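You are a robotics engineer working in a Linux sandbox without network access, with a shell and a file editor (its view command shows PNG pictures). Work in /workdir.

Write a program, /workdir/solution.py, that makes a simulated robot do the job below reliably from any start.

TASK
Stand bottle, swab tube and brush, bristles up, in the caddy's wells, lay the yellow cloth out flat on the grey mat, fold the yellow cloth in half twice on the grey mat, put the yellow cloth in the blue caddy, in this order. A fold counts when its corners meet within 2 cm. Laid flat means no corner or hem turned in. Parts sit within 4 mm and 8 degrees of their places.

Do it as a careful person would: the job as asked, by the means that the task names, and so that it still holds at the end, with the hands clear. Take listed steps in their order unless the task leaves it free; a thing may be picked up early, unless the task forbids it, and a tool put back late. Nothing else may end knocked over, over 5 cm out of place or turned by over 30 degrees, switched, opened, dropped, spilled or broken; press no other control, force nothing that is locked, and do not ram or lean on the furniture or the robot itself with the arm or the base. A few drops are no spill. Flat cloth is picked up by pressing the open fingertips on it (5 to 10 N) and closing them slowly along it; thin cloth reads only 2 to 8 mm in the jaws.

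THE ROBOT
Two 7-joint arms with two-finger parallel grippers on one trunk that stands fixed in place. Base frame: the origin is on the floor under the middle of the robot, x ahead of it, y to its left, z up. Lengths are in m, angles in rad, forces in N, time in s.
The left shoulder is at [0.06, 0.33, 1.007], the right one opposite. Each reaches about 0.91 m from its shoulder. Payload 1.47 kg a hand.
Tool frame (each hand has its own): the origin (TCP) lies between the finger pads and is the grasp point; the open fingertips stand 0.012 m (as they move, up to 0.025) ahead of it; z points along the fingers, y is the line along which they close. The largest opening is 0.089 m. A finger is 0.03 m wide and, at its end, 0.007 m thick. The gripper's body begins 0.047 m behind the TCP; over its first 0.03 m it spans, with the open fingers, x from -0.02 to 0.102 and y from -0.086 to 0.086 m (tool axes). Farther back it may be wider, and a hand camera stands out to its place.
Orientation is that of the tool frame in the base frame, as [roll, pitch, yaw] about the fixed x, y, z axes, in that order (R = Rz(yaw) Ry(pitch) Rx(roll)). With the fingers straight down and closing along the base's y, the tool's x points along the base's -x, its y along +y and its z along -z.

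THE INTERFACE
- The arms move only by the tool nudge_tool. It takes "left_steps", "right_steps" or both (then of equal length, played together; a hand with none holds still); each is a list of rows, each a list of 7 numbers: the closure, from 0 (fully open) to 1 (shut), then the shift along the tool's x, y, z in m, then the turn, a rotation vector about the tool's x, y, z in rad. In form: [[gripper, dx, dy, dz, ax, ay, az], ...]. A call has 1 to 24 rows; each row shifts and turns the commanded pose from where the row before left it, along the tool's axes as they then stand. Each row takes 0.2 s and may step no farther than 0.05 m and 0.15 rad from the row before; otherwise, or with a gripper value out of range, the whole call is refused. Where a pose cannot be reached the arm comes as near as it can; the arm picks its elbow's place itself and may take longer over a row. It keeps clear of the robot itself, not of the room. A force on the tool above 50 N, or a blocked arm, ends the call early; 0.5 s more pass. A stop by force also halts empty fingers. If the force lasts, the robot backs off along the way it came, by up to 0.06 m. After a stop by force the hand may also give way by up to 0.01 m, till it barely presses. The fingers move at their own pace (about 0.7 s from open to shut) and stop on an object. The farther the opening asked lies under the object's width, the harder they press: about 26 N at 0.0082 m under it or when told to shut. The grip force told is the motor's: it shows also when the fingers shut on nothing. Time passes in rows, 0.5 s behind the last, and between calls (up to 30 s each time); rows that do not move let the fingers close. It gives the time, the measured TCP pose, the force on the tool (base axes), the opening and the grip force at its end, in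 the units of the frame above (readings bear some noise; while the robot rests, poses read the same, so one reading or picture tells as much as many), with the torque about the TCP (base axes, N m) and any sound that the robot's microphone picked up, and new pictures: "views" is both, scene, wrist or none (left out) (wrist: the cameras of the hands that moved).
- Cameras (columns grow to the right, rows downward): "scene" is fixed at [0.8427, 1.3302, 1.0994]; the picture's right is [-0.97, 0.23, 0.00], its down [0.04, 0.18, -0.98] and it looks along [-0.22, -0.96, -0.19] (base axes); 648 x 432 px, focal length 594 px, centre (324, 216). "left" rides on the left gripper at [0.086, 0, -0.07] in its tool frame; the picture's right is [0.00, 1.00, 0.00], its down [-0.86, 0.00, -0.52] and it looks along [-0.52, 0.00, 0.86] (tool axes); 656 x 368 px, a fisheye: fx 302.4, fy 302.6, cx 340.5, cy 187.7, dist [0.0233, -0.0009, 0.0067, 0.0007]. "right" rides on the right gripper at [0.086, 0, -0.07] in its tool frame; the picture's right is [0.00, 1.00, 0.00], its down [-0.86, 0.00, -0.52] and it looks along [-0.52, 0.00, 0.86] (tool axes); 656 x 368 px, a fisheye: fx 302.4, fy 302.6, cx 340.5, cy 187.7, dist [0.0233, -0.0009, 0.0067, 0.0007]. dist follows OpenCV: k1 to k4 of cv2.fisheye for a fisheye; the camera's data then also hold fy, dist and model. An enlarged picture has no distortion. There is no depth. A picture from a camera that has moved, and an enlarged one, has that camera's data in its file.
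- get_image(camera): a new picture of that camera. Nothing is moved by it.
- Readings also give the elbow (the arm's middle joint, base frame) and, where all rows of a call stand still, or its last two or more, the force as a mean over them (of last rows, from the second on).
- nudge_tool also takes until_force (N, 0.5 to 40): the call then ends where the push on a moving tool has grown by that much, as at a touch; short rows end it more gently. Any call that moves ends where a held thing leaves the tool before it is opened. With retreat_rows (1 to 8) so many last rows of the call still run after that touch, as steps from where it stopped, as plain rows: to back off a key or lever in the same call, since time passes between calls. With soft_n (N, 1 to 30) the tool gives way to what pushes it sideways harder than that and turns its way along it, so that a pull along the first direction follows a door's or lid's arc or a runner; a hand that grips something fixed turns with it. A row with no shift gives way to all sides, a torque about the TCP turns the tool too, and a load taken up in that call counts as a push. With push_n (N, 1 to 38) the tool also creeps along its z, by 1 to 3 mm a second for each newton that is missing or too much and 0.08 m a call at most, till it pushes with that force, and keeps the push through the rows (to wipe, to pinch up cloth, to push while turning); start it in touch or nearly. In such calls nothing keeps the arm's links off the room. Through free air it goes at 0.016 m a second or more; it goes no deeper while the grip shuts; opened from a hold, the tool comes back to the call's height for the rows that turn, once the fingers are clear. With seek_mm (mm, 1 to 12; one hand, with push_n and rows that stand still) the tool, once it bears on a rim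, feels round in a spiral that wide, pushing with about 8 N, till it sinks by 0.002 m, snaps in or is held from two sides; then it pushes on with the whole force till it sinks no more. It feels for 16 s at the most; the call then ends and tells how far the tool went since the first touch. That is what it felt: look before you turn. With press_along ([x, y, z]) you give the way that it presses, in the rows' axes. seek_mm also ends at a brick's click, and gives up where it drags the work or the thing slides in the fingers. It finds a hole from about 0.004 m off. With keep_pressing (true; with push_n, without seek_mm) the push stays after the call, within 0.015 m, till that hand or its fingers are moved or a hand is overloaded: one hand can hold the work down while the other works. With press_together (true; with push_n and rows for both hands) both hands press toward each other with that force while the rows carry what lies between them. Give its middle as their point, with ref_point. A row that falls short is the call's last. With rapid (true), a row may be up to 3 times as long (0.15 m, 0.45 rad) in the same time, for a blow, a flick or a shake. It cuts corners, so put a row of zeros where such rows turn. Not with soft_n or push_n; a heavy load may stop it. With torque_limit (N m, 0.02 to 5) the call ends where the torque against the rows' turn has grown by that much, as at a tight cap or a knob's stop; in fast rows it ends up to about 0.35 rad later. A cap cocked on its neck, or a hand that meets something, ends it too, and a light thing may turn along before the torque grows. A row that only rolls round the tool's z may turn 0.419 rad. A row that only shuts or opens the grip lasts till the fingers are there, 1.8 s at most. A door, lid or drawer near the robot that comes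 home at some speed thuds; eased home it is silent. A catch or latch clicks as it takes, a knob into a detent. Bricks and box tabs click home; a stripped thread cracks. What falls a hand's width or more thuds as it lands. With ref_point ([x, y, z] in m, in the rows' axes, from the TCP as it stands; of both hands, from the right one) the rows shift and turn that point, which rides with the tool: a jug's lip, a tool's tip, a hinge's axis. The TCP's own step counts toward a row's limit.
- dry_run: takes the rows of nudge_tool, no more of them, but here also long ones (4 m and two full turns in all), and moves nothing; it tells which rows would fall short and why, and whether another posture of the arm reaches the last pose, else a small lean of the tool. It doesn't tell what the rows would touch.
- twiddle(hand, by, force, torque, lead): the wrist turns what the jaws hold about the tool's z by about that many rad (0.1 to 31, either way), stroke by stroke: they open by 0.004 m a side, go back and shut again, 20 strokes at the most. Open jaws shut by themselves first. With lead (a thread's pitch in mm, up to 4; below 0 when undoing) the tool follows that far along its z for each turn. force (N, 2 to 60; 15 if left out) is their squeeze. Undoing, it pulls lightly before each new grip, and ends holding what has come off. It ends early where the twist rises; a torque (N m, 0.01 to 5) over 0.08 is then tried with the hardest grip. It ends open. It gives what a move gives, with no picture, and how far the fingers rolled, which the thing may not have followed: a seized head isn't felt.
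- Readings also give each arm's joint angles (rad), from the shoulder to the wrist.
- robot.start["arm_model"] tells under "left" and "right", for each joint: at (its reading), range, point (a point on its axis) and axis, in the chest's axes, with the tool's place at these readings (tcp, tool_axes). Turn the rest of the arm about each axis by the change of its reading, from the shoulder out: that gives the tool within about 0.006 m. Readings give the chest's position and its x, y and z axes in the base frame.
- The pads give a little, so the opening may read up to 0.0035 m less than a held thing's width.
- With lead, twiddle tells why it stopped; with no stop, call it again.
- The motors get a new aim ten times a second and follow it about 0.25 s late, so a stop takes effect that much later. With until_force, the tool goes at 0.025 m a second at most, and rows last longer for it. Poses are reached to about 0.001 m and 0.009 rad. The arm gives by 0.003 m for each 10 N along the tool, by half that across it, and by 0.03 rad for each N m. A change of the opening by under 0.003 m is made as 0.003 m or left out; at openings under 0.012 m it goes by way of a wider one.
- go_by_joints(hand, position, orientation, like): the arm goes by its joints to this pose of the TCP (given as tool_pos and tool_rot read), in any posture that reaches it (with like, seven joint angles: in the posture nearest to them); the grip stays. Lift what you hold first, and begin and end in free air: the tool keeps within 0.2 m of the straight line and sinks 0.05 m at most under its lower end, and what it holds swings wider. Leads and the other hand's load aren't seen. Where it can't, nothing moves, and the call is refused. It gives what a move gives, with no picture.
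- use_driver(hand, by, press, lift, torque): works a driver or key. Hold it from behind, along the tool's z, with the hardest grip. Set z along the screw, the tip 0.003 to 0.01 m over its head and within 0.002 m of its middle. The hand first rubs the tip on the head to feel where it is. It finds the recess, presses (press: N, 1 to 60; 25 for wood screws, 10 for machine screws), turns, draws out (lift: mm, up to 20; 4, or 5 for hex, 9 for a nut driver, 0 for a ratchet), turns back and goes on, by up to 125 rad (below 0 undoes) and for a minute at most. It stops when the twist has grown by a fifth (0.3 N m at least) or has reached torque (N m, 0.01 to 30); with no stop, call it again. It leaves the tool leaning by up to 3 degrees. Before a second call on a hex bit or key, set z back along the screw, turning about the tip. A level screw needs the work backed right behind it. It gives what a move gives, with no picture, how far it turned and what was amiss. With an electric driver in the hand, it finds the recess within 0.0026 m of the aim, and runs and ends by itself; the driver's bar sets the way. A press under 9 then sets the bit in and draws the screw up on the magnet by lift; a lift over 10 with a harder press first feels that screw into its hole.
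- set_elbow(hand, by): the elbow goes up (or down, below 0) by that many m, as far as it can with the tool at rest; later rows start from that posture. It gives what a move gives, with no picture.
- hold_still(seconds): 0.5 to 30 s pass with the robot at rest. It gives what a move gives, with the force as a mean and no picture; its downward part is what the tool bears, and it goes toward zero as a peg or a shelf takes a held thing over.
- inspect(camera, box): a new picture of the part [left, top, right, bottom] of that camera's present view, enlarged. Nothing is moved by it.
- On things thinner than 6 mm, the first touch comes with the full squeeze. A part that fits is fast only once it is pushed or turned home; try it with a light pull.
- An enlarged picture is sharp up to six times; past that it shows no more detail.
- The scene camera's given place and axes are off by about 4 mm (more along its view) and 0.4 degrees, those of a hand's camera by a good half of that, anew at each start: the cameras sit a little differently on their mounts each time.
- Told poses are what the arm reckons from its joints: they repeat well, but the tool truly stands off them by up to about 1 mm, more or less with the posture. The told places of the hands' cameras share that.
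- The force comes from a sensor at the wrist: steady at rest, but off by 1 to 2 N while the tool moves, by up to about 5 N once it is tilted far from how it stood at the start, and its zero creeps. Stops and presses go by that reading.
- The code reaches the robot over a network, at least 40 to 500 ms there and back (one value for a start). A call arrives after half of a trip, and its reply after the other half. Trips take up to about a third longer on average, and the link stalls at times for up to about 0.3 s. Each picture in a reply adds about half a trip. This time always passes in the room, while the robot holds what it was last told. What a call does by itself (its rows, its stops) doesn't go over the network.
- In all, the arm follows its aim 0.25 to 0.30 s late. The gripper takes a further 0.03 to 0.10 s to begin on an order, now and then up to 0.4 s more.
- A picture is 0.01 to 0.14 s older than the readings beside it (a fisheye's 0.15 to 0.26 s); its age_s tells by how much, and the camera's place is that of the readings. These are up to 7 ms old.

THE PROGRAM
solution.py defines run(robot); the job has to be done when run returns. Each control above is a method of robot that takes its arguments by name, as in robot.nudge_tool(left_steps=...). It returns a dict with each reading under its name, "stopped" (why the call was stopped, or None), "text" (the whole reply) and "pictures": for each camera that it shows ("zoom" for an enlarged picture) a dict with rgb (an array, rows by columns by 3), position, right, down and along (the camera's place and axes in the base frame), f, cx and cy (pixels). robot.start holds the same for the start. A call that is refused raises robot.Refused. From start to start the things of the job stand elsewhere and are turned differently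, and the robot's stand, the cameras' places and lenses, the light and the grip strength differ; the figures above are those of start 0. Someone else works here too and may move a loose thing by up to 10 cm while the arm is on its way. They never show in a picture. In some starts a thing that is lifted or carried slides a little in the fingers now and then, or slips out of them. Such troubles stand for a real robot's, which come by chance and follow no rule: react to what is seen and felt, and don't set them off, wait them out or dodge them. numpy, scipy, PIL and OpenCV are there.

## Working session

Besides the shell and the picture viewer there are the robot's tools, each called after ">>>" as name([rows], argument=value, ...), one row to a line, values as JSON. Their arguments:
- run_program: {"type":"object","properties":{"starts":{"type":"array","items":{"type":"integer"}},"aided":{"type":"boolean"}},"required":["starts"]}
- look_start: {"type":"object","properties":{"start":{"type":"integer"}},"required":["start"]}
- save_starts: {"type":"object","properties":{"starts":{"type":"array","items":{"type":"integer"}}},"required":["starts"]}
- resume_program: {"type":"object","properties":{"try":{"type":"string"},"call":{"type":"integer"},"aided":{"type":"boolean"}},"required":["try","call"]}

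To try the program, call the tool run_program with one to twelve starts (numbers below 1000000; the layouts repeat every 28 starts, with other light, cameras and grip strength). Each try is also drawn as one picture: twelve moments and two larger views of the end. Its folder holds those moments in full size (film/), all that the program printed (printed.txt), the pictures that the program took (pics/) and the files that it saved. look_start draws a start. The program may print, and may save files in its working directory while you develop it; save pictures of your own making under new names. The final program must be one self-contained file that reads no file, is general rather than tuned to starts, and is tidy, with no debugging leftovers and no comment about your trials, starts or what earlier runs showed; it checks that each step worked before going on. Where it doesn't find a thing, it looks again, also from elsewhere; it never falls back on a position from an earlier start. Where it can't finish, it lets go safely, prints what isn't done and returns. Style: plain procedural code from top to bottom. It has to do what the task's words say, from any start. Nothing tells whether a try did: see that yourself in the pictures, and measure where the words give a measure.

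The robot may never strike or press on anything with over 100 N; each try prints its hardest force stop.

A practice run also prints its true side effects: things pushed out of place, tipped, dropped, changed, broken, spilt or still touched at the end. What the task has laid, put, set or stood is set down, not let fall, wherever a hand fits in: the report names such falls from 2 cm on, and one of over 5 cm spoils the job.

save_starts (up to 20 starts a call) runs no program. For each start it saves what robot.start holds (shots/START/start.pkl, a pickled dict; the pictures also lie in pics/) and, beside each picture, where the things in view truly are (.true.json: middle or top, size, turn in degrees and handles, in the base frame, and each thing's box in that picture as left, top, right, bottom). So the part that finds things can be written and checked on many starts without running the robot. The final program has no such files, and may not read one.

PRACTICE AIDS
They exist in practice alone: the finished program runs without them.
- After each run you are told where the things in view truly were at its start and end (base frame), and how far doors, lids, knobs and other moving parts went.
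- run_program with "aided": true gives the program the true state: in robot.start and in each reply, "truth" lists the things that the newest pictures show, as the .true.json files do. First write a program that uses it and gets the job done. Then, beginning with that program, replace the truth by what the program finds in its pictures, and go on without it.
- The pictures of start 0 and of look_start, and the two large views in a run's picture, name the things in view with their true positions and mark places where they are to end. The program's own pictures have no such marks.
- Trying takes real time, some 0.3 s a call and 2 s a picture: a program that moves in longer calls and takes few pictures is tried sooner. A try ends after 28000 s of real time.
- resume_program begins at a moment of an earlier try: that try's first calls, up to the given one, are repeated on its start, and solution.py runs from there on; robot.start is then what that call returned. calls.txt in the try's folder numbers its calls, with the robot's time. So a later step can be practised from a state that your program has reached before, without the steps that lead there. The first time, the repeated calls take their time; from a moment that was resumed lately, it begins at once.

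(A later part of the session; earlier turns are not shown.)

```bash
cd /workdir && cat src/base.py && cat src/c15.py && cat src/c16.py
```

```text
"""Stand bottle, swab tube and brush in the caddy, then spread, fold and put away the yellow cloth."""
import cv2
import numpy as np
from scipy import ndimage, optimize
from scipy.spatial.transform import Rotation as Rot

HANDS = ("left", "right")
SIGN = {"left": 1, "right": -1}
SHOULDER = {"left": np.array([0.06, 0.33, 1.007]), "right": np.array([0.06, -0.33, 1.007])}
UP = np.array([0.0, 0.0, 1.0])
OPEN = 0.089
CAMERA = np.array([0.086, 0.0, -0.07])  # a hand camera's place in its tool frame
LOOK_TILT = 0.545  # the tool's lean at which its camera looks straight down

NOW = {}  # the newest readings
GRIP = {}  # the closure last asked of each hand
RIG = {}  # the robot and what has been measured of its cameras
WORLD = {}  # what has been measured of the bench


class Trouble(Exception):
    """A step cannot be finished."""


# ---------------------------------------------------------------- geometry

def vec(*parts):
    return np.hstack(parts).astype(float)


def norm(v):
    return float(np.linalg.norm(v))


def unit(v):
    return np.asarray(v, float) / max(norm(v), 1e-9)


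def toward(angle):
    return np.array([np.cos(angle), np.sin(angle)])


def bearing(v):
    return float(np.arctan2(v[1], v[0]))


def wrap(angle):
    return (angle + np.pi) % (2 * np.pi) - np.pi


def cross(a, b):
    return a[..., 0] * b[..., 1] - a[..., 1] * b[..., 0]


def rotv(v):
    return Rot.from_rotvec(v).as_matrix()


def lean(heading, tilt):
    """Tool axes with the camera toward heading, the fingers leaning that way by tilt and closing level."""
    return rotv([0, 0, heading]) @ rotv([0, -tilt, 0]) @ np.diag([1.0, -1.0, -1.0])


def outward(hand, xy):
    return bearing(np.asarray(xy)[:2] - SHOULDER[hand][:2])


def spare_reach(hand, p, R):
    """How far the arm is from being stretched out at this tool pose."""
    back = p - 0.247 * R[:, 2] - SHOULDER[hand]
    return 0.649 - norm(back - 0.076 * unit(back - (back @ R[:, 2]) * R[:, 2]))


def tip_ahead(opening):
    """How far the fingertips stand ahead of the TCP."""
    return float(np.interp(opening, [0, 0.022, 0.045, 0.067, OPEN], [0.0246, 0.025, 0.0236, 0.0195, 0.0123]))


def tip_drop(R, opening):
    """How far the fingertips' lowest corner lies under the TCP."""
    return -R[2, 2] * tip_ahead(opening) + 0.015 * abs(R[2, 0])


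def closure(opening):
    return 1 - opening / OPEN


def gap_to_segment(p, a, b):
    t = np.clip((p - a) @ (b - a) / max((b - a) @ (b - a), 1e-12), 0, 1)
    return np.linalg.norm(p - a - np.multiply.outer(t, b - a), axis=-1)


# ---------------------------------------------------------------- motion

def call(name, **args):
    reply = getattr(RIG["robot"], name)(**args)
    NOW.update(reply)
    return reply


def pose(hand):
    return vec(NOW[hand + "_tool_pos"]), Rot.from_euler("xyz", NOW[hand + "_tool_rot"]).as_matrix()


def width(hand):
    return NOW[hand + "_gripper_width"]


def play(rows, **options):
    """Play rows for one or both hands; returns why they were stopped, or None."""
    total = len(next(iter(rows.values())))
    size = int(np.ceil(total / np.ceil(total / 24)))
    for k in range(0, total, size):
        part = {h + "_steps": np.array(rows[h][k:k + size], float).tolist() for h in rows}
        if call("nudge_tool", **part, **options)["stopped"]:
            break
    return NOW["stopped"]


def move(paths, step=0.045, turn=0.14, rest=0, **options):
    """Follow paths, hand -> [(position, axes), ...]; two hands pass their n-th poses together."""
    at = {h: pose(h) for h in paths}
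    rows = {h: [] for h in paths}
    for k in range(max(len(path) for path in paths.values())):
        goal = {h: path[min(k, len(path) - 1)] for h, path in paths.items()}
        spin = {h: Rot.from_matrix(at[h][1].T @ goal[h][1]).as_rotvec() for h in paths}
        n = int(max(max(norm(goal[h][0] - at[h][0]) / step, norm(spin[h]) / turn) for h in paths)) + 1
        for h in paths:
            p, R = at[h]
            for _ in range(n):
                rows[h].append([GRIP[h], *(R.T @ (goal[h][0] - p) / n), *(spin[h] / n)])
                R = R @ rotv(spin[h] / n)
            at[h] = goal[h]
    for h in paths:
        rows[h] += [[GRIP[h], 0, 0, 0, 0, 0, 0]] * rest
    return play(rows, **options)


def go(hand, p, R=None, **options):
    return move({hand: [(p, pose(hand)[1] if R is None else R)]}, **options)


def shift(hand, by, **options):
    return go(hand, pose(hand)[0] + by, **options)


def jaws(hands, to, rows=1, **options):
    """Bring the closure of one hand, or of several, to a value in so many rows."""
    steps = {}
    for h in [hands] if isinstance(hands, str) else hands:
        steps[h] = [[g, 0, 0, 0, 0, 0, 0] for g in np.linspace(GRIP[h], to, rows + 1)[1:]]
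        GRIP[h] = to
    return play(steps, **options)


def within_reach(hand, p, R):
    """p, drawn toward the shoulder as far as the arm needs."""
    p = vec(p)
    while spare_reach(hand, p, R) < 0.012 and norm((p - SHOULDER[hand])[:2]) > 0.3:
        p[:2] -= 0.004 * toward(outward(hand, p))
    return p


def twist(hand, p, R):
    """How far the camera's side is turned from pointing away from the shoulder."""
    return wrap(bearing(np.cross(UP, R[:, 1])) - outward(hand, p))


def unwind(hand, p, R):
    """Go to a pose by the joints, into the plain posture: elbow up, wrist untwisted."""
    like = [-SIGN[hand] * outward(hand, p), 0.1, 0.0, 2.0, 0.0, 0.8, SIGN[hand] * twist(hand, p, R)]
    try:
        call("go_by_joints", hand=hand, position=p.tolist(), orientation=Rot.from_matrix(R).as_euler("xyz").tolist(), like=like)
    except RIG["robot"].Refused:
        go(hand, p, R)


def travel(hand, p, R, over=0.17, **options):
    """Go to a pose by a way that keeps the TCP so far over the bench between its ends."""
    p0, R0 = pose(hand)
    z = WORLD["table"] + over
    way = [(within_reach(hand, vec(p0[:2], z), R0), R0)] if p0[2] < z - 0.005 else []
    high = within_reach(hand, vec(p[:2], max(p[2], z)), R)
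    last = [(p, R)] if norm(p - high) > 0.001 else []
    if abs(twist(hand, p, R)) < 1.7 and abs(twist(hand, p, R) - twist(hand, p0, R0)) < 2.4:
        if move({hand: way + [(high, R)] + last}, **options) or norm(pose(hand)[0] - p) < 0.01:
            return NOW["stopped"]
        print('travel fell short', hand, pose(hand)[0], p, NOW[hand + "_joint angles"])  # DEV
        p0, R0 = pose(hand)
        way = [(within_reach(hand, vec(p0[:2], z), R0), R0)] if p0[2] < z - 0.005 else []
    if way:
        move({hand: way})
    unwind(hand, high, R)
    return move({hand: [(p, R)]}, **options)


def view_pose(hand, xy, height, heading=None):
    """The tool pose that puts the hand's camera so high over xy, or as near as the arm reaches."""
    R = lean(outward(hand, xy) if heading is None else heading, LOOK_TILT)
    return within_reach(hand, vec(xy[:2], WORLD["table"] + height) - R @ CAMERA, R), R


def park_pose(hand):
    xy = vec(0.50, 0.50 if hand == "left" else -0.36)
    return vec(xy, WORLD["table"] + 0.26), lean(0, LOOK_TILT)


def park(hand, plain=False):
    """Send a hand to its own side; its arm is untwisted there if asked, or if it needs it."""
    if norm(pose(hand)[0] - park_pose(hand)[0]) > 0.02:
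        travel(hand, *park_pose(hand))
    joints = NOW[hand + "_joint angles"]
    print('park', hand, joints)  # DEV
    if plain or max(abs(joints[2]), abs(joints[4]), abs(joints[6])) > 1.6:
        unwind(hand, *park_pose(hand))


def other(hand):
    return "right" if hand == "left" else "left"


def make_room(hand, xy):
    """Send the other hand away if it is near where this one is going."""
    if gap_to_segment(pose(other(hand))[0][:2], pose(hand)[0][:2], xy[:2]) < 0.36:
        park(other(hand))


# ---------------------------------------------------------------- pictures

def picture(hand):
    """A picture from a hand at rest, with the measured error of its mount taken out."""
    cam = dict(call("get_image", camera=hand)["pictures"][hand], tool=pose(hand), opening=width(hand))
    return corrected(cam, RIG[hand])


def corrected(cam, error):
    """error: the camera's shift and turn in the tool frame and the share by which its focal length is off."""
    R = cam["tool"][1]
    turn = rotv(R @ error[3:6])
    out = dict(cam, position=cam["position"] + R @ error[:3], f=cam["f"] * (1 + error[6]), fy=cam["fy"] * (1 + error[6]))
    out.update({k: turn @ cam[k] for k in ("right", "down", "along")})
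    return out


def look(hand, xy, height, heading=None):
    make_room(hand, xy)
    GRIP[hand] = 0.0
    travel(hand, *view_pose(hand, xy, height, heading), over=min(0.17, height - 0.104), rest=2)
    return picture(hand)


def project(cam, points):
    d = np.asarray(points, float) - cam["position"]
    x, y, z = d @ cam["right"], d @ cam["down"], d @ cam["along"]
    r = np.hypot(x, y)
    a = np.arctan2(r, z)
    s = a * np.polyval([*cam["dist"][::-1], 1], a * a) / np.maximum(r, 1e-9)
    return np.stack([cam["cx"] + cam["f"] * x * s, cam["cy"] + cam["fy"] * y * s], -1)


def clear_view(cam):
    """The pixels that the hand's own fingers do not hide."""
    mask = np.ones(cam["rgb"].shape[:2], np.uint8)
    p, R = cam["tool"]
    half, tip = cam["opening"] / 2, tip_ahead(cam["opening"])
    for side in (-1, 1):
        for x, y0, y1, z0, z1 in ((0.017, -0.002, 0.01, tip - 0.03, tip + 0.002), (0.018, -0.002, 0.016, tip - 0.06, tip - 0.022),
                                  (0.022, -0.002, 0.04, tip - 0.09, tip - 0.045)):
            box = np.array([[a, side * (half + b), c] for a in (-x, x) for b in (y0, y1) for c in (z0, z1)])
            cv2.fillConvexPoly(mask, cv2.convexHull(project(cam, p + box @ R.T).astype(np.int32)), 0)
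    v, u = np.indices(mask.shape)
    mask[np.hypot(u - cam["cx"], v - cam["cy"]) > 1.08 * cam["f"]] = 0
    return mask


def balanced(cam):
    """The picture scaled so that the white bench reads about 1 in each colour."""
    rgb = cv2.GaussianBlur(cam["rgb"], (0, 0), 0.6).astype(np.float32)
    flat = rgb[::3, ::3].reshape(-1, 3)
    pale = flat[flat.min(1) > 0.68 * flat.max(1)]
    return rgb / pale[pale.sum(1) >= np.percentile(pale.sum(1), 85)].mean(0)


def top_view(cam, z, centre, half, res):
    """The picture as a map of the level plane at z: rows go along x, columns along y."""
    half = np.broadcast_to(half, 2)
    origin = np.asarray(centre)[:2] - half
    X, Y = np.meshgrid(*(origin[i] + res * np.arange(int(2 * half[i] / res) + 1) for i in range(2)), indexing="ij")
    uv = project(cam, np.dstack([X, Y, np.full_like(X, z)])).astype(np.float32)
    rgb = cv2.remap(balanced(cam), uv, None, cv2.INTER_LINEAR)
    seen = cv2.remap(clear_view(cam), uv, None, cv2.INTER_NEAREST) > 0
    return {"rgb": rgb, "seen": seen, "origin": origin, "res": res, "z": z, "eye": cam["position"]}


def places(view, mask):
    return view["origin"] + view["res"] * np.argwhere(mask)


def sample(view, layer, xy):
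    index = np.moveaxis((np.asarray(xy) - view["origin"]) / view["res"], -1, 0)
    return ndimage.map_coordinates(np.asarray(layer, np.float32), index, order=1)


def coloured(view, colour):
    hue, sat, val = cv2.split(cv2.cvtColor(view["rgb"], cv2.COLOR_RGB2HSV))
    mid, span, least = {"red": (0, 16, 0.4), "brown": (32, 16, 0.3), "yellow": (45, 17, 0.3), "cloth": (48, 8, 0.62),
                        "green": (135, 35, 0.25), "blue": (220, 22, 0.35)}[colour]
    return view["seen"] & (np.abs((hue - mid + 180) % 360 - 180) < span) & (sat > least) & (val > 0.1)


def patches(view, mask, least):
    """The connected parts of a mask that cover at least so many square metres, largest first."""
    labels, count = ndimage.label(mask)
    areas = np.bincount(labels.ravel(), minlength=count + 1)[1:] * view["res"] ** 2
    return [labels == k + 1 for k in np.argsort(-areas) if areas[k] >= least]


def opened(view, mask, size):
    n = 2 * int(size / view["res"] / 2) + 1
    return cv2.morphologyEx(mask.astype(np.uint8), cv2.MORPH_OPEN, cv2.getStructuringElement(cv2.MORPH_ELLIPSE, (n, n))) > 0


def box_of(points):
    """Middle, direction of the long side, length and breadth of the least rectangle round points."""
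    c = cv2.boxPoints(cv2.minAreaRect((points * 1000).astype(np.float32))).astype(float) / 1000
    a, b = sorted((c[1] - c[0], c[2] - c[1]), key=norm, reverse=True)
    return c.mean(0), unit(a), norm(a), norm(b)
def state():
    view = find_cloth(); snap('o'); square = fit_square(view)
    return view, square, [tip_near(view["tips"], corner, 0.07) for corner in corners_of(square)]

def stow3(view, opening, deep):
    middle, ahead, left, size = folded_box(view)
    inward = unit(ahead + left)
    corner = middle - size[0] / 2 * ahead - size[1] / 2 * left
    park('left')
    hand = 'right'
    grip = touch_pose(hand, corner + deep * inward, bearing(inward), opening)
    hover(hand, *grip)
    GRIP[hand] = closure(opening)
    touch_down(hand, *grip)
    jaws(hand, GRIP[hand], rows=2, push_n=4); show('pressed', hand)
    jaws(hand, 1.0, rows=12, push_n=4); show('nipped', hand)
    hand_view('nipped', hand); cl('nipped')
    start = fingertips(hand)[:2]
    goal, ahead = tray(); left = ahead[::-1] * [-1, 1]
    def at(x, y, h, head): return {hand: hold_pose(hand, goal + x * ahead + y * left, h, bearing(ahead) + head)}
    draw([at(-0.03, 0.28, 0.03, 1.1), at(0.0, 0.2, 0.05, 1.4), at(0.015, 0.14, 0.065, 1.4)], 0.02, rest=1)
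    side_view('drag', vec(goal + 0.2 * left, 0.78), 0.18)
    draw([at(0.02, 0.07, 0.085, 1.3), at(0.005, 0.01, 0.08, 0.9)], 0.02, rest=1)
    side_view('wall', vec(goal + 0.1 * left, 0.78), 0.18); hand_view('wall', hand)
    draw([at(-0.04, -0.04, 0.045, 0.7), at(-0.072, -0.072, 0.016, 0.7)], 0.02, rest=1)
    hand_view('down', hand); cl('down')
    jaws(hand, closure(0.03), rows=4); lift([hand])
    WORLD['cloth'] = goal

def run(robot):
    dev_begin(robot); t0=_tm.time()
    cloth_only(0.08); WORLD.update(heap=np.zeros((0,4)), cloth=vec(0.66,0.155))
    VAR.update(h=0.018,d=0.068,t2=0.0021,t4=0.004,gap=0.016,F=7,depth=0.033,depth4=0.04,short=0.019,roll=0.8,high=0.03)
    try:
        view,square,corners=state(); lies_folded(view,2)
        stow3(view, 0.06, 0.014)
        view,square,corners=state(); lies_folded(view,2)
    except Trouble as e:
        _print('TROUBLE',e)
    print('real',_tm.time()-t0)
def state():
    view = find_cloth(); snap('o'); square = fit_square(view)
    return view, square, [tip_near(view["tips"], corner, 0.07) for corner in corners_of(square)]

def fold_across2(view):
    middle, ahead, left, size = folded_box(view)
    end, depth = middle - (size[1] / 2 - 0.002) * left, VAR['depth']
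    edges = {"left": {"at": end + (size[0] / 2 - VAR['dfar']) * ahead, "inward": left, "thick": VAR['t2']},
             "right": {"at": end - (size[0] / 2 - VAR['dnear']) * ahead, "inward": left, "thick": VAR['t2'], "tilt": VAR['tilt']}}
    grips = {h: pinch_pose(h, edges[h], -1, depth) for h in HANDS}
    hover("left", *grips["left"])
    GRIP["right"] = 0.0
    p, R = grips["right"]
    travel("right", p + vec(-0.09 * ahead, 0.04), R, over=0.12); show('near')
    go("right", p + 0.04 * UP, R, rest=1); show('over')
    if norm(pose("right")[0] - p) > 0.045: return False
    side_view('over', vec(end, 0.85), 0.25)
    nip(grips, edges["left"], depth + OFF)
    move({h: [(pose(h)[0] + 0.008 * UP, pose(h)[1])] for h in HANDS}, rest=1); show('pinched')
    hand_view('pinched', 'right')
    start, run, steps = {h: fingertips(h)[:2] for h in HANDS}, SIDE - 2 * depth - VAR['short'], []
    for t in np.linspace(0.2, np.pi, 12):
        step = {}
        for h in HANDS:
            roll = rotv(-VAR['roll'][h] * np.clip(t / 1.5 - 0.7, 0, 1) * vec(ahead, 0))
            xy, height = start[h] + run / 2 * (1 - np.cos(t) * (1 - 0.08 * np.sin(t))) * left, 0.013 + (VAR['high'] - 0.013) * t / np.pi + 0.095 * np.sin(t)
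            step[h] = tip_pose(xy, height, roll @ hold_pose(h, xy, height, bearing(ahead), edges[h].get("tilt", 0))[1])
        steps.append(step)
    if not draw(steps, 0.02, rest=1):
        return False
    hand_view('down', 'left'); hand_view('down', 'right'); side_view('down', vec(middle + 0.1 * left, 0.8), 0.2)
    glide({h: 0.025 * pose(h)[1][:, 1] * np.sign(pose(h)[1][1, 1]) for h in HANDS}, closure(0.05), 4)
    hand_view('open', 'left'); hand_view('open', 'right'); cl('open')
    move({h: [(within_reach(h, pose(h)[0] + vec(0.04 * left, 0.02), pose(h)[1]), pose(h)[1])] for h in HANDS}, step=0.012)
    lift(HANDS)
    hand_view('folded', 'left'); cl('folded')
    shift("right", vec(-0.08 * ahead - 0.1 * left, 0.0))
    WORLD["cloth"] = middle + SIDE / 4 * left
    return True

def run(robot):
    dev_begin(robot); t0=_tm.time()
    cloth_only(0.08); WORLD.update(heap=np.zeros((0,4)), cloth=vec(0.66,0.08))
    VAR.update(t2=0.0021,gap=0.016,F=7,depth=0.033,short=0.019,roll={'left':0.8,'right':0.4},high=0.03,dfar=0.034,dnear=0.018,tilt=1.0)
    try:
        view,square,corners=state()
        if not lies_folded(view,1) or not fold_across2(view): raise Trouble('fold 2')
        view,square,corners=state(); lies_folded(view,2)
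    except Trouble as e:
        _print('TROUBLE',e)
    print('real',_tm.time()-t0)
```

```bash
cd /workdir && cat src/bench.py && cat src/cloth_see.py && cat src/cdev.py && cat src/dev.py && cat src/c13.py && cat src/e5.py && cat tools/build.py && cat tools/last.sh tools/lg.sh
```

```text
# ---------------------------------------------------------------- the caddy and the mat

BLOCK = 0.04  # height of the caddy's block of wells
WELL_AT = np.array([0.0695, 0.0, -0.06])  # bottle, tube and brush well along that block
WELL_RADIUS = np.array([0.021, 0.0142, 0.008])
TRAY_BACK = 0.136  # from the row of wells to the middle of the tray
CADDY = (0.272, 0.216)
MAT = 0.356
BENCH = (np.array([0.74, 0.1]), np.array([0.3, 0.66]))  # middle and half size of the region searched


def rim_contrast(view, shade, middles, radius):
    """How much darker the picture gets across circles about middles; poor if any side lacks the step."""
    ring = toward(np.linspace(0, 2 * np.pi, 48, endpoint=False)).T
    gap = max(0.0008, 1.2 * view["res"])
    outer, inner = (middles[..., None, :] + (radius + d) * ring for d in (gap, -gap))
    step = np.clip(sample(view, shade, outer) - sample(view, shade, inner), -0.3, 0.45)
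    return (step * (sample(view, view["seen"], outer) > 0.5)).mean(-1)


def blue_shade(view):
    return cv2.GaussianBlur(np.log(view["rgb"][..., 2] + 0.03), (0, 0), 0.0003 / view["res"])


def spot_wells(cam):
    """Search a wide view for the row of wells; returns their rough places with the rim's height, or None."""
    best = (0.1, None)
    for z in WORLD["table"] + BLOCK + np.array([0, -0.02, 0.02]):
        wide = top_view(cam, z, *BENCH, 0.003)
        for patch in patches(wide, coloured(wide, "blue"), 0.015)[:2]:
            middle = places(wide, patch).mean(0)
            view = top_view(cam, z, middle, 0.2, 0.001)
            shade = blue_shade(view)
            inside = ndimage.binary_erosion(ndimage.binary_fill_holes(coloured(view, "blue")), iterations=8)
            fit = np.full((3, *inside.shape), -0.3, np.float32)
            for k in range(3):
                fit[k][inside] = rim_contrast(view, shade, places(view, inside), WELL_RADIUS[k])
            near = ndimage.maximum_filter(fit, (1, 5, 5))
            peaks = (fit[1] == near[1]) & (fit[1] > 0.06)
            ways = toward(np.linspace(0, 2 * np.pi, 240, endpoint=False)).T
            for xy in places(view, peaks):
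                score = np.min([sample(view, near[k], xy + WELL_AT[k] * ways) for k in range(3)], 0)
                if score.max() > best[0]:
                    way = unit(ways[score > 0.98 * score.max()].mean(0))
                    best = (score.max(), np.array([vec(xy + at * way, z) for at in WELL_AT]))
    return best[1]


def fit_well(cam, guess, radius, within=0.008):
    """The middle of the well's rim near guess, or None."""
    view = top_view(cam, guess[2], guess, radius + within + 0.006, 0.00025)
    shade = blue_shade(view)
    offsets = np.arange(-within, within, 0.0006)
    grid = guess[:2] + np.dstack(np.meshgrid(offsets, offsets)).reshape(-1, 2)
    start = vec(grid[np.argmax(rim_contrast(view, shade, grid, radius))], radius) * 1000
    found = optimize.minimize(lambda v: -rim_contrast(view, shade, v[:2] / 1000, v[2] / 1000), start, method="Nelder-Mead",
                              options={"initial_simplex": start + np.vstack([np.zeros(3), 0.5 * np.eye(3)]), "xatol": 0.02})
    ring = found.x[:2] / 1000 + (radius + 0.002) * toward(np.linspace(0, 6.2, 32)).T
    if -found.fun < 0.15 or abs(found.x[2] / 1000 - radius) > 0.0025 or sample(view, coloured(view, "blue"), ring).mean() < 0.8:
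        return None
    return vec(found.x[:2] / 1000, guess[2])


def survey_poses(hand):
    """Wide views of the bench, the hand's own half first."""
    side = 1 if hand == "left" else -1
    for x, y, turn in ((0.61, 0.3, 0), (0.54, 0.16, 0), (0.70, 0.42, 0), (0.62, 0.05, -0.5), (0.56, 0.48, 0.3)):
        yield vec(x, 0.12 + side * y), 0.37, side * turn


def find_caddy(hand="right"):
    for xy, height, heading in survey_poses(hand):
        wells = spot_wells(look(hand, xy, height, heading))
        if wells is not None:
            return wells
    raise Trouble("the caddy was not found")


def calibrate_on_wells(hand="right"):
    """Look at the wells from several sides; solve for their places and for the error of the camera's mount."""
    for _ in range(3):
        wells = find_caddy(hand)
        sights = []
        for k, height, turn in ((1, 0.27, 0.0), (0, 0.2, -0.95), (1, 0.19, 0.0), (2, 0.2, 0.95)):
            cam = look(hand, wells[k], height, outward(hand, wells[k]) + turn)
            found = [fit_well(cam, wells[j], WELL_RADIUS[j], 0.012) for j in range(3)]
            sights += [(cam, j, project(cam, found[j])) for j in range(3) if found[j] is not None]
        if len(sights) < 9:
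            continue
        spread = vec([0.003] * 3, [0.005] * 3, 0.01)

        def misfit(v):
            points = np.column_stack([v[7:13].reshape(3, 2), np.full(3, v[13])])
            pixels = [project(corrected(cam, v[:7] * spread), points[j]) - uv for cam, j, uv in sights]
            return vec(*pixels, 0.5 * v[:7], (v[13] - WORLD["table"] - BLOCK) / WORLD["table_doubt"])

        found = optimize.least_squares(misfit, vec(np.zeros(7), wells[:, :2].ravel(), wells[0, 2]), loss="soft_l1", x_scale="jac")
        if np.percentile(np.abs(found.fun), 85) < 2:
            RIG[hand] = found.x[:7] * spread
            WORLD["wells"] = np.column_stack([found.x[7:13].reshape(3, 2), np.full(3, found.x[13])])
            print("calib", RIG[hand], WORLD["wells"], np.abs(found.fun).max(), len(sights))  # DEV
            return
    raise Trouble("the caddy's wells could not be measured")


def tray():
    """The middle of the caddy's tray and the direction from there to the wells."""
    wells = WORLD["wells"][:, :2]
    row = unit(wells[0] - wells[2])
    ahead = vec(row[1], -row[0])
    return wells[1] + 0.0075 * row - TRAY_BACK * ahead, ahead


def find_wells_again(hand="right"):
    """Place the wells anew by the caddy's outline, which shows also when they are filled."""
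    middle, ahead = tray()
    for xy, height, heading in [(middle + 0.02 * ahead, 0.37, 0.0), *survey_poses(hand)]:
        view = top_view(look(hand, xy, height, heading), WORLD["table"] + 0.03, *BENCH, 0.0015)
        for patch in patches(view, opened(view, coloured(view, "blue"), 0.003), 0.02):
            middle, way, length, breadth = box_of(places(view, patch))
            print('caddy box', middle, way, length, breadth)  # DEV
            if abs(length - CADDY[0]) < 0.02 and abs(breadth - CADDY[1]) < 0.02:
                ahead = way * np.sign(way @ ahead)
                WORLD["wells"][:, :2] = middle + (TRAY_BACK - 0.028) * ahead + np.outer(WELL_AT - 0.0075, [-ahead[1], ahead[0]])
                return
    raise Trouble("the caddy was not found")


def fit_mat(cam):
    """Middle and turn of the grey mat, from the darker square on the white bench; None if it is not in view."""
    view = top_view(cam, WORLD["table"] + 0.002, *BENCH, 0.002)
    _, sat, val = cv2.split(cv2.cvtColor(view["rgb"], cv2.COLOR_RGB2HSV))
    shade = cv2.GaussianBlur(np.log(val + 0.03), (0, 0), 0.7)
    plain = view["seen"] & (sat < 0.25)
    along = np.linspace(-0.46, 0.46, 24) * MAT

    def edges(v, gap):
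        middle, turn = v[..., None, :2], v[..., None, 2]
        steps = []
        for k in range(4):
            n = np.stack([np.cos(turn + k * np.pi / 2), np.sin(turn + k * np.pi / 2)], -1)
            line = middle + along[:, None] * (n[..., ::-1] * [-1, 1])
            outer, inner = line + (MAT / 2 + gap) * n, line + (MAT / 2 - gap) * n
            usable = (sample(view, plain, outer) > 0.9) & (sample(view, plain, inner) > 0.9)
            steps.append((np.clip(sample(view, shade, outer) - sample(view, shade, inner), -0.2, 0.35) * usable).mean(-1))
        return np.array(steps)

    axes = [np.arange(m - h + 0.15, m + h - 0.15, 0.012) for m, h in zip(*BENCH)] + [np.arange(-0.75, 0.8, 0.075)]
    grid = np.stack(np.meshgrid(*axes), -1).reshape(-1, 3)
    v = grid[np.argmax(edges(grid, 0.012).sum(0))]
    for gap, size in ((0.008, 0.003), (0.004, 0.001)):
        grid = v + size * np.stack(np.meshgrid(*[np.arange(-4, 5)] * 3), -1).reshape(-1, 3) * [1, 1, 4]
        score = edges(grid, gap).sum(0)
        v = grid[score > 0.99 * score.max()].mean(0)
    return v if np.sort(edges(v, 0.005))[1] > 0.1 else None


def find_mat(hand="right"):
    """Find the mat, and the bench's near edge beside it."""
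    for xy, height, heading in [(vec(0.68, 0.04), 0.38, 0.0), *survey_poses(hand)]:
        cam = look(hand, xy, height, heading)
        mat = fit_mat(cam)
        if mat is not None:
            view = top_view(cam, WORLD["table"], mat, 0.35, 0.003)
            white = patches(view, view["seen"] & (view["rgb"].min(2) > 0.72), 0.002)
            WORLD.update(mat=mat, edge=min([mat[0] - MAT / 2] + [np.percentile(places(view, m)[:, 0], 0.5) for m in white[:2]]))
            return
    raise Trouble("the grey mat was not found")


def on_mat(x, y):
    """The base-frame place of a point given from the mat's middle, along the mat's sides."""
    mat = WORLD["mat"]
    return mat[:2] + x * toward(mat[2]) + y * toward(mat[2] + np.pi / 2)


def feel_height(hand, xy):
    """Touch the bare mat at xy with a fingertip; returns the height of its top."""
    GRIP[hand] = closure(0.022)
    R = lean(outward(hand, xy), 0)
    travel(hand, vec(xy, WORLD["table"] + 0.06), R)
    if not shift(hand, -0.07 * UP, step=0.005, until_force=4):
        raise Trouble("the mat was not felt where it was seen")
    z = pose(hand)[0][2] - tip_ahead(width(hand))
    shift(hand, 0.05 * UP)
    return z
# ---------------------------------------------------------------- seeing the cloth

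SIDE = 0.298
PITCH = 0.002  # the spacing of the points of an outline
SURE = 2.4  # the doubt below which a tip is taken for a true corner


def see_cloth(cam, centre, half, res=0.001, rise=0.003):
    """The cloth in a top view: its mask, and its outline as evenly spaced points that run anticlockwise; or None."""
    view = top_view(cam, WORLD["table"] + rise, centre, half, res)
    red, green, blue = cv2.split(view["rgb"])
    yellow = (np.minimum(red, green) - blue) / np.maximum(np.maximum(red, green), 0.05)
    x = view["origin"][0] + res * np.arange(len(red))[:, None]
    mask = view["seen"] & (yellow > np.where(x < WORLD["edge"], 0.5, 0.34)) & (red > 0.08) & (green < 1.1 * red)
    mask |= ~opened(view, ~mask, 0.014) & view["seen"] & (yellow > 0.12)  # the sheen on a crest is pale
    found = [m for m in patches(view, opened(view, mask, 0.003), 0.0006) if np.percentile(yellow[m], 70) > 0.5]
    if not found:
        return None
    mask = ndimage.binary_fill_holes(found[0])
    line = max(cv2.findContours(mask.astype(np.uint8), cv2.RETR_EXTERNAL, cv2.CHAIN_APPROX_NONE)[0], key=len)[:, 0, ::-1]
    line = view["origin"] + res * ndimage.gaussian_filter1d(line.astype(float), 1.2, axis=0, mode="wrap")
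    if cross(line, np.roll(line, -1, 0)).sum() < 0:
        line = line[::-1]
    run = np.cumsum(np.linalg.norm(line - np.roll(line, 1, 0), axis=1))
    line = np.column_stack([np.interp(np.arange(0, run[-1], PITCH), run, line[:, i], period=run[-1]) for i in range(2)])
    free = sample(view, ndimage.binary_erosion(view["seen"], iterations=3), line) > 0.9
    view.update(mask=mask, line=line, free=free, area=mask.sum() * res ** 2, middle=places(view, mask).mean(0))
    return view


def fit_line(points):
    """Middle and direction (from the first point on) of the line through points, and their scatter about it."""
    middle = points.mean(0)
    _, size, axes = np.linalg.svd(points - middle, full_matrices=False)
    return middle, axes[0] * np.sign(axes[0] @ (points[-1] - points[0])), size[1] / np.sqrt(len(points))


def meet(a, u, b, v):
    return a + u * cross(b - a, v) / cross(u, v)


def tips(view):
    """The outline's jutting points; doubt is low where one looks like a true corner that lies flat."""
    line, count = view["line"], len(view["line"])
    back, on = np.roll(line, 9, 0) - line, np.roll(line, -9, 0) - line
    angle = np.arctan2(cross(on, back), (on * back).sum(1)) % (2 * np.pi)
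    shade = cv2.GaussianBlur(np.log(view["rgb"][..., 0] + 0.03), (0, 0), 0.0015 / view["res"])
    found = []
    for i in np.flatnonzero((angle == ndimage.minimum_filter1d(angle, 19, mode="wrap")) & (angle < 2.55)):
        arms = [(i + side * np.arange(3, 22)) % count for side in (-1, 1)]
        if not view["free"][np.hstack([arm[:12] for arm in arms])].all():
            continue
        (a, u, rough_a), (b, v, rough_b) = (fit_line(line[arm[view["free"][arm]]]) for arm in arms)
        spread, inward = np.arctan2(cross(v, u), u @ v) % (2 * np.pi), unit(u + v)
        if spread > 2.7:
            continue
        blunt = norm(meet(a, u, b, v) - line[i]) if spread > 0.3 else 0.02
        patch = line[i] + np.array([r * toward(bearing(inward) + t * spread) for r in np.linspace(0.012, 0.045, 8) for t in np.linspace(-0.33, 0.33, 7)])
        parts = [abs(spread - np.pi / 2) / 0.2, max(blunt - 0.002, 0) / 0.003, (rough_a + rough_b) / 0.0012, sample(view, shade, patch).std() / 0.04]
        found.append({"at": meet(a, u, b, v) if blunt < 0.004 else line[i], "inward": inward, "doubt": sum(parts), "index": i,
                      "parts": np.array(parts),  # DEV
                      })
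    return found


def find_cloth():
    """The whole cloth from high above, looking where it was last and then all over the bench."""
    xy = WORLD["cloth"]
    views = [(hand, *v) for pair in zip(*map(survey_poses, HANDS)) for hand, v in zip(HANDS, pair)]
    for wide in [None, None, *views]:
        view = see_cloth(look(*wide), *BENCH, 0.003) if wide else {"middle": xy}
        for _ in range(3):
            if view is None:
                break
            xy = view["middle"]
            view = see_cloth(look("left" if xy[1] > on_mat(0, 0.12)[1] else "right", xy - vec(0.115, 0), 0.45, 0.0), xy, 0.34)
            if view is not None and (view["free"].all() or norm(view["middle"] - xy) < 0.02):
                WORLD["cloth"] = view["middle"]
                view["tips"] = tips(view)
                return view
    raise Trouble("the yellow cloth was not found")


def fit_square(view):
    """Middle and turn of the cloth-sized square on whose sides most of the outline lies."""
    line, offsets, best = view["line"] - view["middle"], np.arange(-0.06, 0.06, 0.0015), (-np.inf, None)
    for turn in WORLD["mat"][2] + np.arange(-np.pi / 4, np.pi / 4, 0.012):
        axes = toward(turn + vec(0, np.pi / 2)).T
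        beyond = np.abs((line @ axes.T)[..., None] - offsets) - SIDE / 2
        score = (np.exp(-(beyond / 0.004) ** 2) - (beyond > 0.008)).sum(0)
        if score.max(1).sum() > best[0]:
            best = (score.max(1).sum(), vec(view["middle"] + offsets[score.argmax(1)] @ axes, turn))
    return best[1]


def corners_of(square):
    """The near right, far right, far left and near left corner of a cloth-sized square."""
    ways = toward(square[2] + np.pi / 4 * vec(-3, -1, 1, 3)).T
    return [{"at": square[:2] + SIDE / np.sqrt(2) * way, "inward": -way} for way in ways]


def tip_near(found, corner, within):
    """The tip that best passes for a corner which is expected about there, or None."""
    near = [t for t in found if norm(t["at"] - corner["at"]) < within and t["inward"] @ corner["inward"] > 0.6]
    return min(near, key=lambda t: norm(t["at"] - corner["at"]) + 0.003 * t["doubt"], default=None)


def margin_on_mat(points):
    axes = toward(WORLD["mat"][2] + vec(0, np.pi / 2))
    return MAT / 2 - np.abs((points - on_mat(0, 0)) @ axes).max()


def lies_flat(view, corners):
    """Whether the cloth is on the mat with four flat corners and four straight hems of full length."""
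    if None in corners:
        return False
    at = np.array([t["at"] for t in corners])
    sides = np.linalg.norm(at - np.roll(at, 1, 0), axis=1)
    dent = np.min([gap_to_segment(view["line"], at[k - 1], at[k]) for k in range(4)], 0).max()
    skew = abs(norm(at[0] - at[2]) - norm(at[1] - at[3]))
    print('   flat?', sides, f'dent {dent:.4f} skew {skew:.4f} margin {margin_on_mat(at):.4f}', [round(float(t["doubt"]), 1) for t in corners])  # DEV
    return (np.abs(sides - SIDE).max() < 0.01 and dent < 0.007 and skew < 0.016 and margin_on_mat(view["line"]) > 0.004
            and max(t["doubt"] for t in corners) < 4.5 and view["area"] > 0.955 * SIDE ** 2)


def folded_box(view):
    """The folded cloth as its middle, the directions ahead and to the left along its sides, and its size along these."""
    middle, way, length, breadth = box_of(view["line"])
    if abs(way[1]) < abs(way[0]):
        way, length, breadth = way[::-1] * [-1, 1], breadth, length
    left = way * np.sign(way[1])
    return middle, vec(left[1], -left[0]), left, vec(breadth, length)


def lies_folded(view, folds):
    """Whether the outline is that of the cloth folded in half so many times, no layer standing out."""
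    size = folded_box(view)[3]
    over = size - vec(SIDE / 2, SIDE / folds)
    print('   folded?', folds, over, round(view["area"] / size.prod(), 3))  # DEV
    return -0.02 < over.min() and over.max() < 0.02 and view["area"] > 0.85 * size.prod()
LAST={'n':0}
_picture=picture
def picture(hand):
    LAST['cam']=_picture(hand); return LAST['cam']

def cl(tag):
    t=truth('cloth')
    if t:
        c=np.array(t['own_corners'])
        d={f'{i}{j}':int(round(1000*norm(c[i]-c[j]))) for i in range(4) for j in range(i+1,4)}
        print('  @'+tag,'open',t.get('lies_open'),'top',t.get('top_z'),str(np.round(c*1000-[0,0,740]).astype(int).tolist()).replace(' ',''),{k:v for k,v in d.items() if v<70} or '')
    return t

def snap(tag):
    LAST['n']+=1; tag=f"{LAST['n']:02d}{tag}"
    t = cl(tag)
    _pk.dump((LAST['cam'], t, {h: pose(h) for h in HANDS}), open(f'snap_{tag}.pkl', 'wb'))

def side_view(tag, p, half=0.09):
    cam=RIG.setdefault('scene', None) or call('get_image',camera='scene')['pictures']['scene']; RIG['scene']=cam
    d=vec(p)-cam['position']; z=d@cam['along']; u=cam['cx']+cam['f']*(d@cam['right'])/z; v=cam['cy']+cam['f']*(d@cam['down'])/z; h=half*cam['f']/z
    im=call('inspect',camera='scene',box=[int(u-h),int(v-h*0.66),int(u+h),int(v+h*0.66)])['pictures']['zoom']['rgb']
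    RIG['n']=RIG.get('n',0)+1
    im=cv2.resize(np.ascontiguousarray(im[...,::-1]),(480,320)); cv2.putText(im,tag,(3,14),0,0.5,(255,0,255),1)
    cv2.imwrite(f"sv_{RIG['n']:02d}.png",im); cl(tag)

def cloth_only(mat_y):
    WORLD.update(edge=0.495,mat=vec(0.71,mat_y,0),done=[],things={},heap=np.array([[0.75,0.41,0,0]]),
                 wells=np.array([[0.783,-0.178,0.78],[0.783,-0.2475,0.78],[0.783,-0.308,0.78]])+[0,mat_y-0.08,0])

def hand_view(tag,hand):
    im=picture(hand)['rgb']; RIG['n']=RIG.get('n',0)+1
    im=cv2.resize(np.ascontiguousarray(im[100:340,160:520,::-1]),(480,320)); cv2.putText(im,tag+' '+hand,(3,14),0,0.5,(255,0,255),1)
    cv2.imwrite(f"sv_{RIG['n']:02d}.png",im)

VAR={}
def start_number():
    T={0:(785,421),1:(766,458),2:(773,434),3:(779,399),4:(768,396),5:(767,403),6:(791,406),7:(773,410),8:(743,467),9:(757,437),10:(758,416),11:(774,381),12:(773,393),13:(772,382),14:(798,386),15:(788,373),16:(804,421),17:(791,380),18:(791,410),19:(752,379),20:(749,373),21:(754,369),22:(779,403),23:(769,402),24:(753,368),25:(749,443),26:(723,397),27:(762,438)}
    c=np.array(truth('cloth')['centre'][:2])*1000
    return min(T,key=lambda k:norm(c-T[k]))

def which(robot):
    T={3: [112.6, 111.6, 109.2, 97.4, 98.5, 93.4], 23: [133.1, 129.9, 122.4, 125.3, 123.1, 115.4], 93: [106.8, 97.7, 90.2, 112.8, 104.7, 96.1], 8: [137.9, 127.4, 119.5, 108.9, 101.5, 93.7], 42: [106.7, 102.0, 96.3, 86.4, 76.9, 69.7], 5: [109.2, 101.3, 94.6, 117.9, 110.3, 98.5], 17: [130.9, 122.0, 115.6, 93.6, 86.7, 83.6], 98: [140.4, 135.0, 126.5, 96.0, 86.9, 79.1], 26: [123.3, 120.0, 115.6, 117.3, 108.8, 98.0], 27: [112.5, 107.4, 100.7, 123.7, 116.6, 111.1], 21: [157.7, 150.6, 141.0, 120.6, 115.3, 105.9], 9: [130.8, 122.8, 110.7, 127.0, 122.1, 113.6], 2: [148.7, 136.2, 124.7, 101.3, 87.4, 78.1],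 70: [117.4, 112.4, 103.6, 84.5, 78.7, 72.8], 11: [146.6, 134.9, 125.6, 114.8, 103.1, 93.5], 25: [149.7, 138.4, 124.3, 134.8, 127.5, 120.2], 13: [137.9, 136.0, 130.0, 106.8, 102.8, 97.0], 6: [125.9, 120.8, 113.7, 90.2, 84.4, 75.6], 14: [149.0, 141.0, 127.2, 142.3, 133.4, 120.5], 19: [151.5, 135.1, 126.3, 112.7, 101.4, 93.9], 65: [162.6, 154.2, 138.5, 100.6, 95.8, 88.0], 29: [148.7, 146.2, 134.9, 166.1, 158.9, 146.5], 60: [151.7, 146.4, 129.0, 101.3, 96.7, 91.2], 30: [134.0, 128.4, 119.9, 107.5, 101.4, 94.9], 24: [119.5, 112.2, 104.0, 114.1, 106.3, 96.1], 7: [145.0, 131.2, 112.4, 129.2, 121.5, 107.5], 0: [152.9, 147.9, 135.5, 155.9, 144.3, 131.0], 31: [153.7, 144.8, 128.1, 129.1, 117.1, 101.7], 22: [144.0, 135.5, 125.9, 142.1, 129.2, 116.8], 20: [139.0, 126.2, 109.6, 118.3, 107.8, 94.6], 10: [113.7, 113.9, 113.0, 114.9, 112.0, 105.7], 18: [139.9, 132.1, 119.2, 112.7, 109.7, 103.4], 15: [135.5, 132.6, 125.7, 95.9, 90.7, 83.1], 32: [126.7, 118.7, 115.2, 106.5, 101.4, 100.7], 47: [134.6, 128.5, 120.5, 79.2, 74.7, 70.3], 88: [112.7, 108.6, 101.3, 120.1, 108.4, 93.8], 37: [113.7, 107.2, 96.1, 128.9, 119.2, 103.8], 12: [117.1, 107.6, 92.9, 113.3, 102.1, 89.3], 16: [124.1, 123.4, 116.8, 115.8, 110.9, 95.8], 50: [124.4, 117.5, 108.7, 122.7, 117.1, 108.7], 78: [112.1, 106.9, 94.6, 98.3, 85.0, 70.8], 4: [132.4, 123.8, 114.4, 89.1, 83.9, 77.1], 1: [131.3, 121.2, 108.7, 120.0, 108.2, 97.2], 28: [125.2, 123.6, 119.1, 123.7, 122.1, 112.4]}
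    v=np.hstack([robot.start['pictures'][c]['rgb'].mean((0,1)) for c in ('scene','left')])
    return min(T,key=lambda k:norm(T[k]-v))
import pickle as _pk, time as _tm, os as _os
np.set_printoptions(precision=4, suppress=True, linewidth=200)

_print=print
def print(*a):
    with open('log.txt','a') as f: _print(*a,file=f)


def show(tag, hand=None):
    s = f"[{NOW['time']:.1f}] {tag} stop={(NOW.get('stopped') or '')[:70]}"
    for h in ([hand] if hand else HANDS):
        s += f" | {h[0]} p={pose(h)[0]} w={width(h):.4f} gf={NOW[h+'_gripper_force']} F={NOW[h+'_ft_force']}"
    print(s)


def truth(name):
    for t in NOW.get("truth", []) or []:
        if name in t["name"]:
            return t


def cl(tag):
    t=truth('cloth')
    if t: print('   ',tag,'own',str(t.get('own_corners')).replace(' ',''),'open',t.get('lies_open'),'top',t.get('top_z'), {k:v for k,v in t.items() if k not in ('name','centre','corners','own_corners','lies_open','top_z','box')} or '')
    return t


def dev_begin(robot, **world):
    RIG.update(robot=robot, left=np.zeros(7), right=np.zeros(7))
    NOW.update(robot.start)
    WORLD.update(table=0.74, table_doubt=0.001)
    WORLD.update(world)
    for h in HANDS:
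        GRIP[h] = 1.0 if NOW[h + "_gripper_force"] > 4 else float(np.clip(1 - NOW[h + "_gripper_width"] / OPEN, 0, 1))
def state():
    if NOW['time']>VAR['limit']: raise Trouble('dev limit')
    view = find_cloth(); snap('o'); square = fit_square(view)
    return view, square, [tip_near(view["tips"], corner, 0.07) for corner in corners_of(square)]

def run(robot):
    dev_begin(robot); t0=_tm.time(); cloth_only(truth('mat')['top'][1])
    S=[4,32,60,9,37,65,14,42,5,26,27,11]; k=S.index(which(robot))
    VAR.update(h=0.018,limit=260,F=7,gap=0.012,t2=(0.0024,0.0014)[k%2],depth=0.033,d=(0.074,0.06)[k//2%2],t4=0.0046,depth4=(0.022,0.03,0.04)[k%3],
               turns=(0,1.4,-1.4,0.7) if k>7 else (0,-1.4,1.4)); print(which(robot),VAR)
    WORLD.update(cloth=WORLD["heap"][:, :2].mean(0), heap=np.zeros((0,4)))
    for hand in HANDS:
        unwind(hand, *view_pose(hand, *next(survey_poses(hand))))
    try:
        strokes=0
        while True:
            view,square,corners=state()
            if lies_flat(view,corners) or strokes and view['area']>0.95*SIDE**2: break
            if view['area']>0.85*SIDE**2 and strokes<2 and smooth(square,corners): strokes+=1
            else:
                spread_by_two(view) or spread_by_one(view) or shake_out(view); strokes=0
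            put_down()
        if not fold_lengthwise(square): raise Trouble('fold 1')
        view,square,corners=state(); VAR['limit']+=40
        if not lies_folded(view,1) or not fold_across(view): raise Trouble('fold 2')
        view,square,corners=state(); VAR['limit']+=100
        if not lies_folded(view,2): raise Trouble('no packet')
        stow(view); put_down()
        view,square,corners=state(); lies_folded(view,2)
    except Trouble as e:
        _print('TROUBLE',e)
    print('real',_tm.time()-t0)
def run(robot):
    dev_begin(robot, done=[], things={}, heap=np.zeros((0,4)))
    t0=_tm.time()
    try:
        get_ready()
        print(WORLD['things'])
        for name in ITEMS:
            put_away(name); show('done '+name); print(_tm.time()-t0)
        print(WORLD['wells']); find_wells_again(); print(WORLD['wells'])
    except Trouble as e:
        _print('TROUBLE',e)
    park('right'); park('left')
import sys,pickle
model=pickle.load(open('/workdir/shots/0/start.pkl','rb'))['arm_model']
out=''
for f in sys.argv[1:]:
    s=open(f'/workdir/src/{f}.py').read()
    if f=='dev': s=s.replace('%r',repr(pickle.dumps(model)),1)
    out+=s+'\n\n'
open('/workdir/solution.py','w').write(out.rstrip()+'\n')
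compile(out,'solution.py','exec')
#!/bin/bash
d=$(ls -d runs/* | tail -1); echo $d; grep -vE "park|caddy|@open|@down|@folded|down stop|@01o" $d/log.txt | sed 's/stop= | //; s/open [0-9.]* //' | tr -d "'" | cut -c1-150; python3 tools/sv.py $(basename $d) 4
#!/bin/bash
# lg.sh RUN pattern starts...
r=$1; pat=$2; shift; shift
for s in "$@"; do echo "=== $s"; grep -E "$pat" runs/${r}_start$s/log.txt | sed 's/np.float64//g; s/array//g; s/  */ /g' | cut -c1-170; done
```

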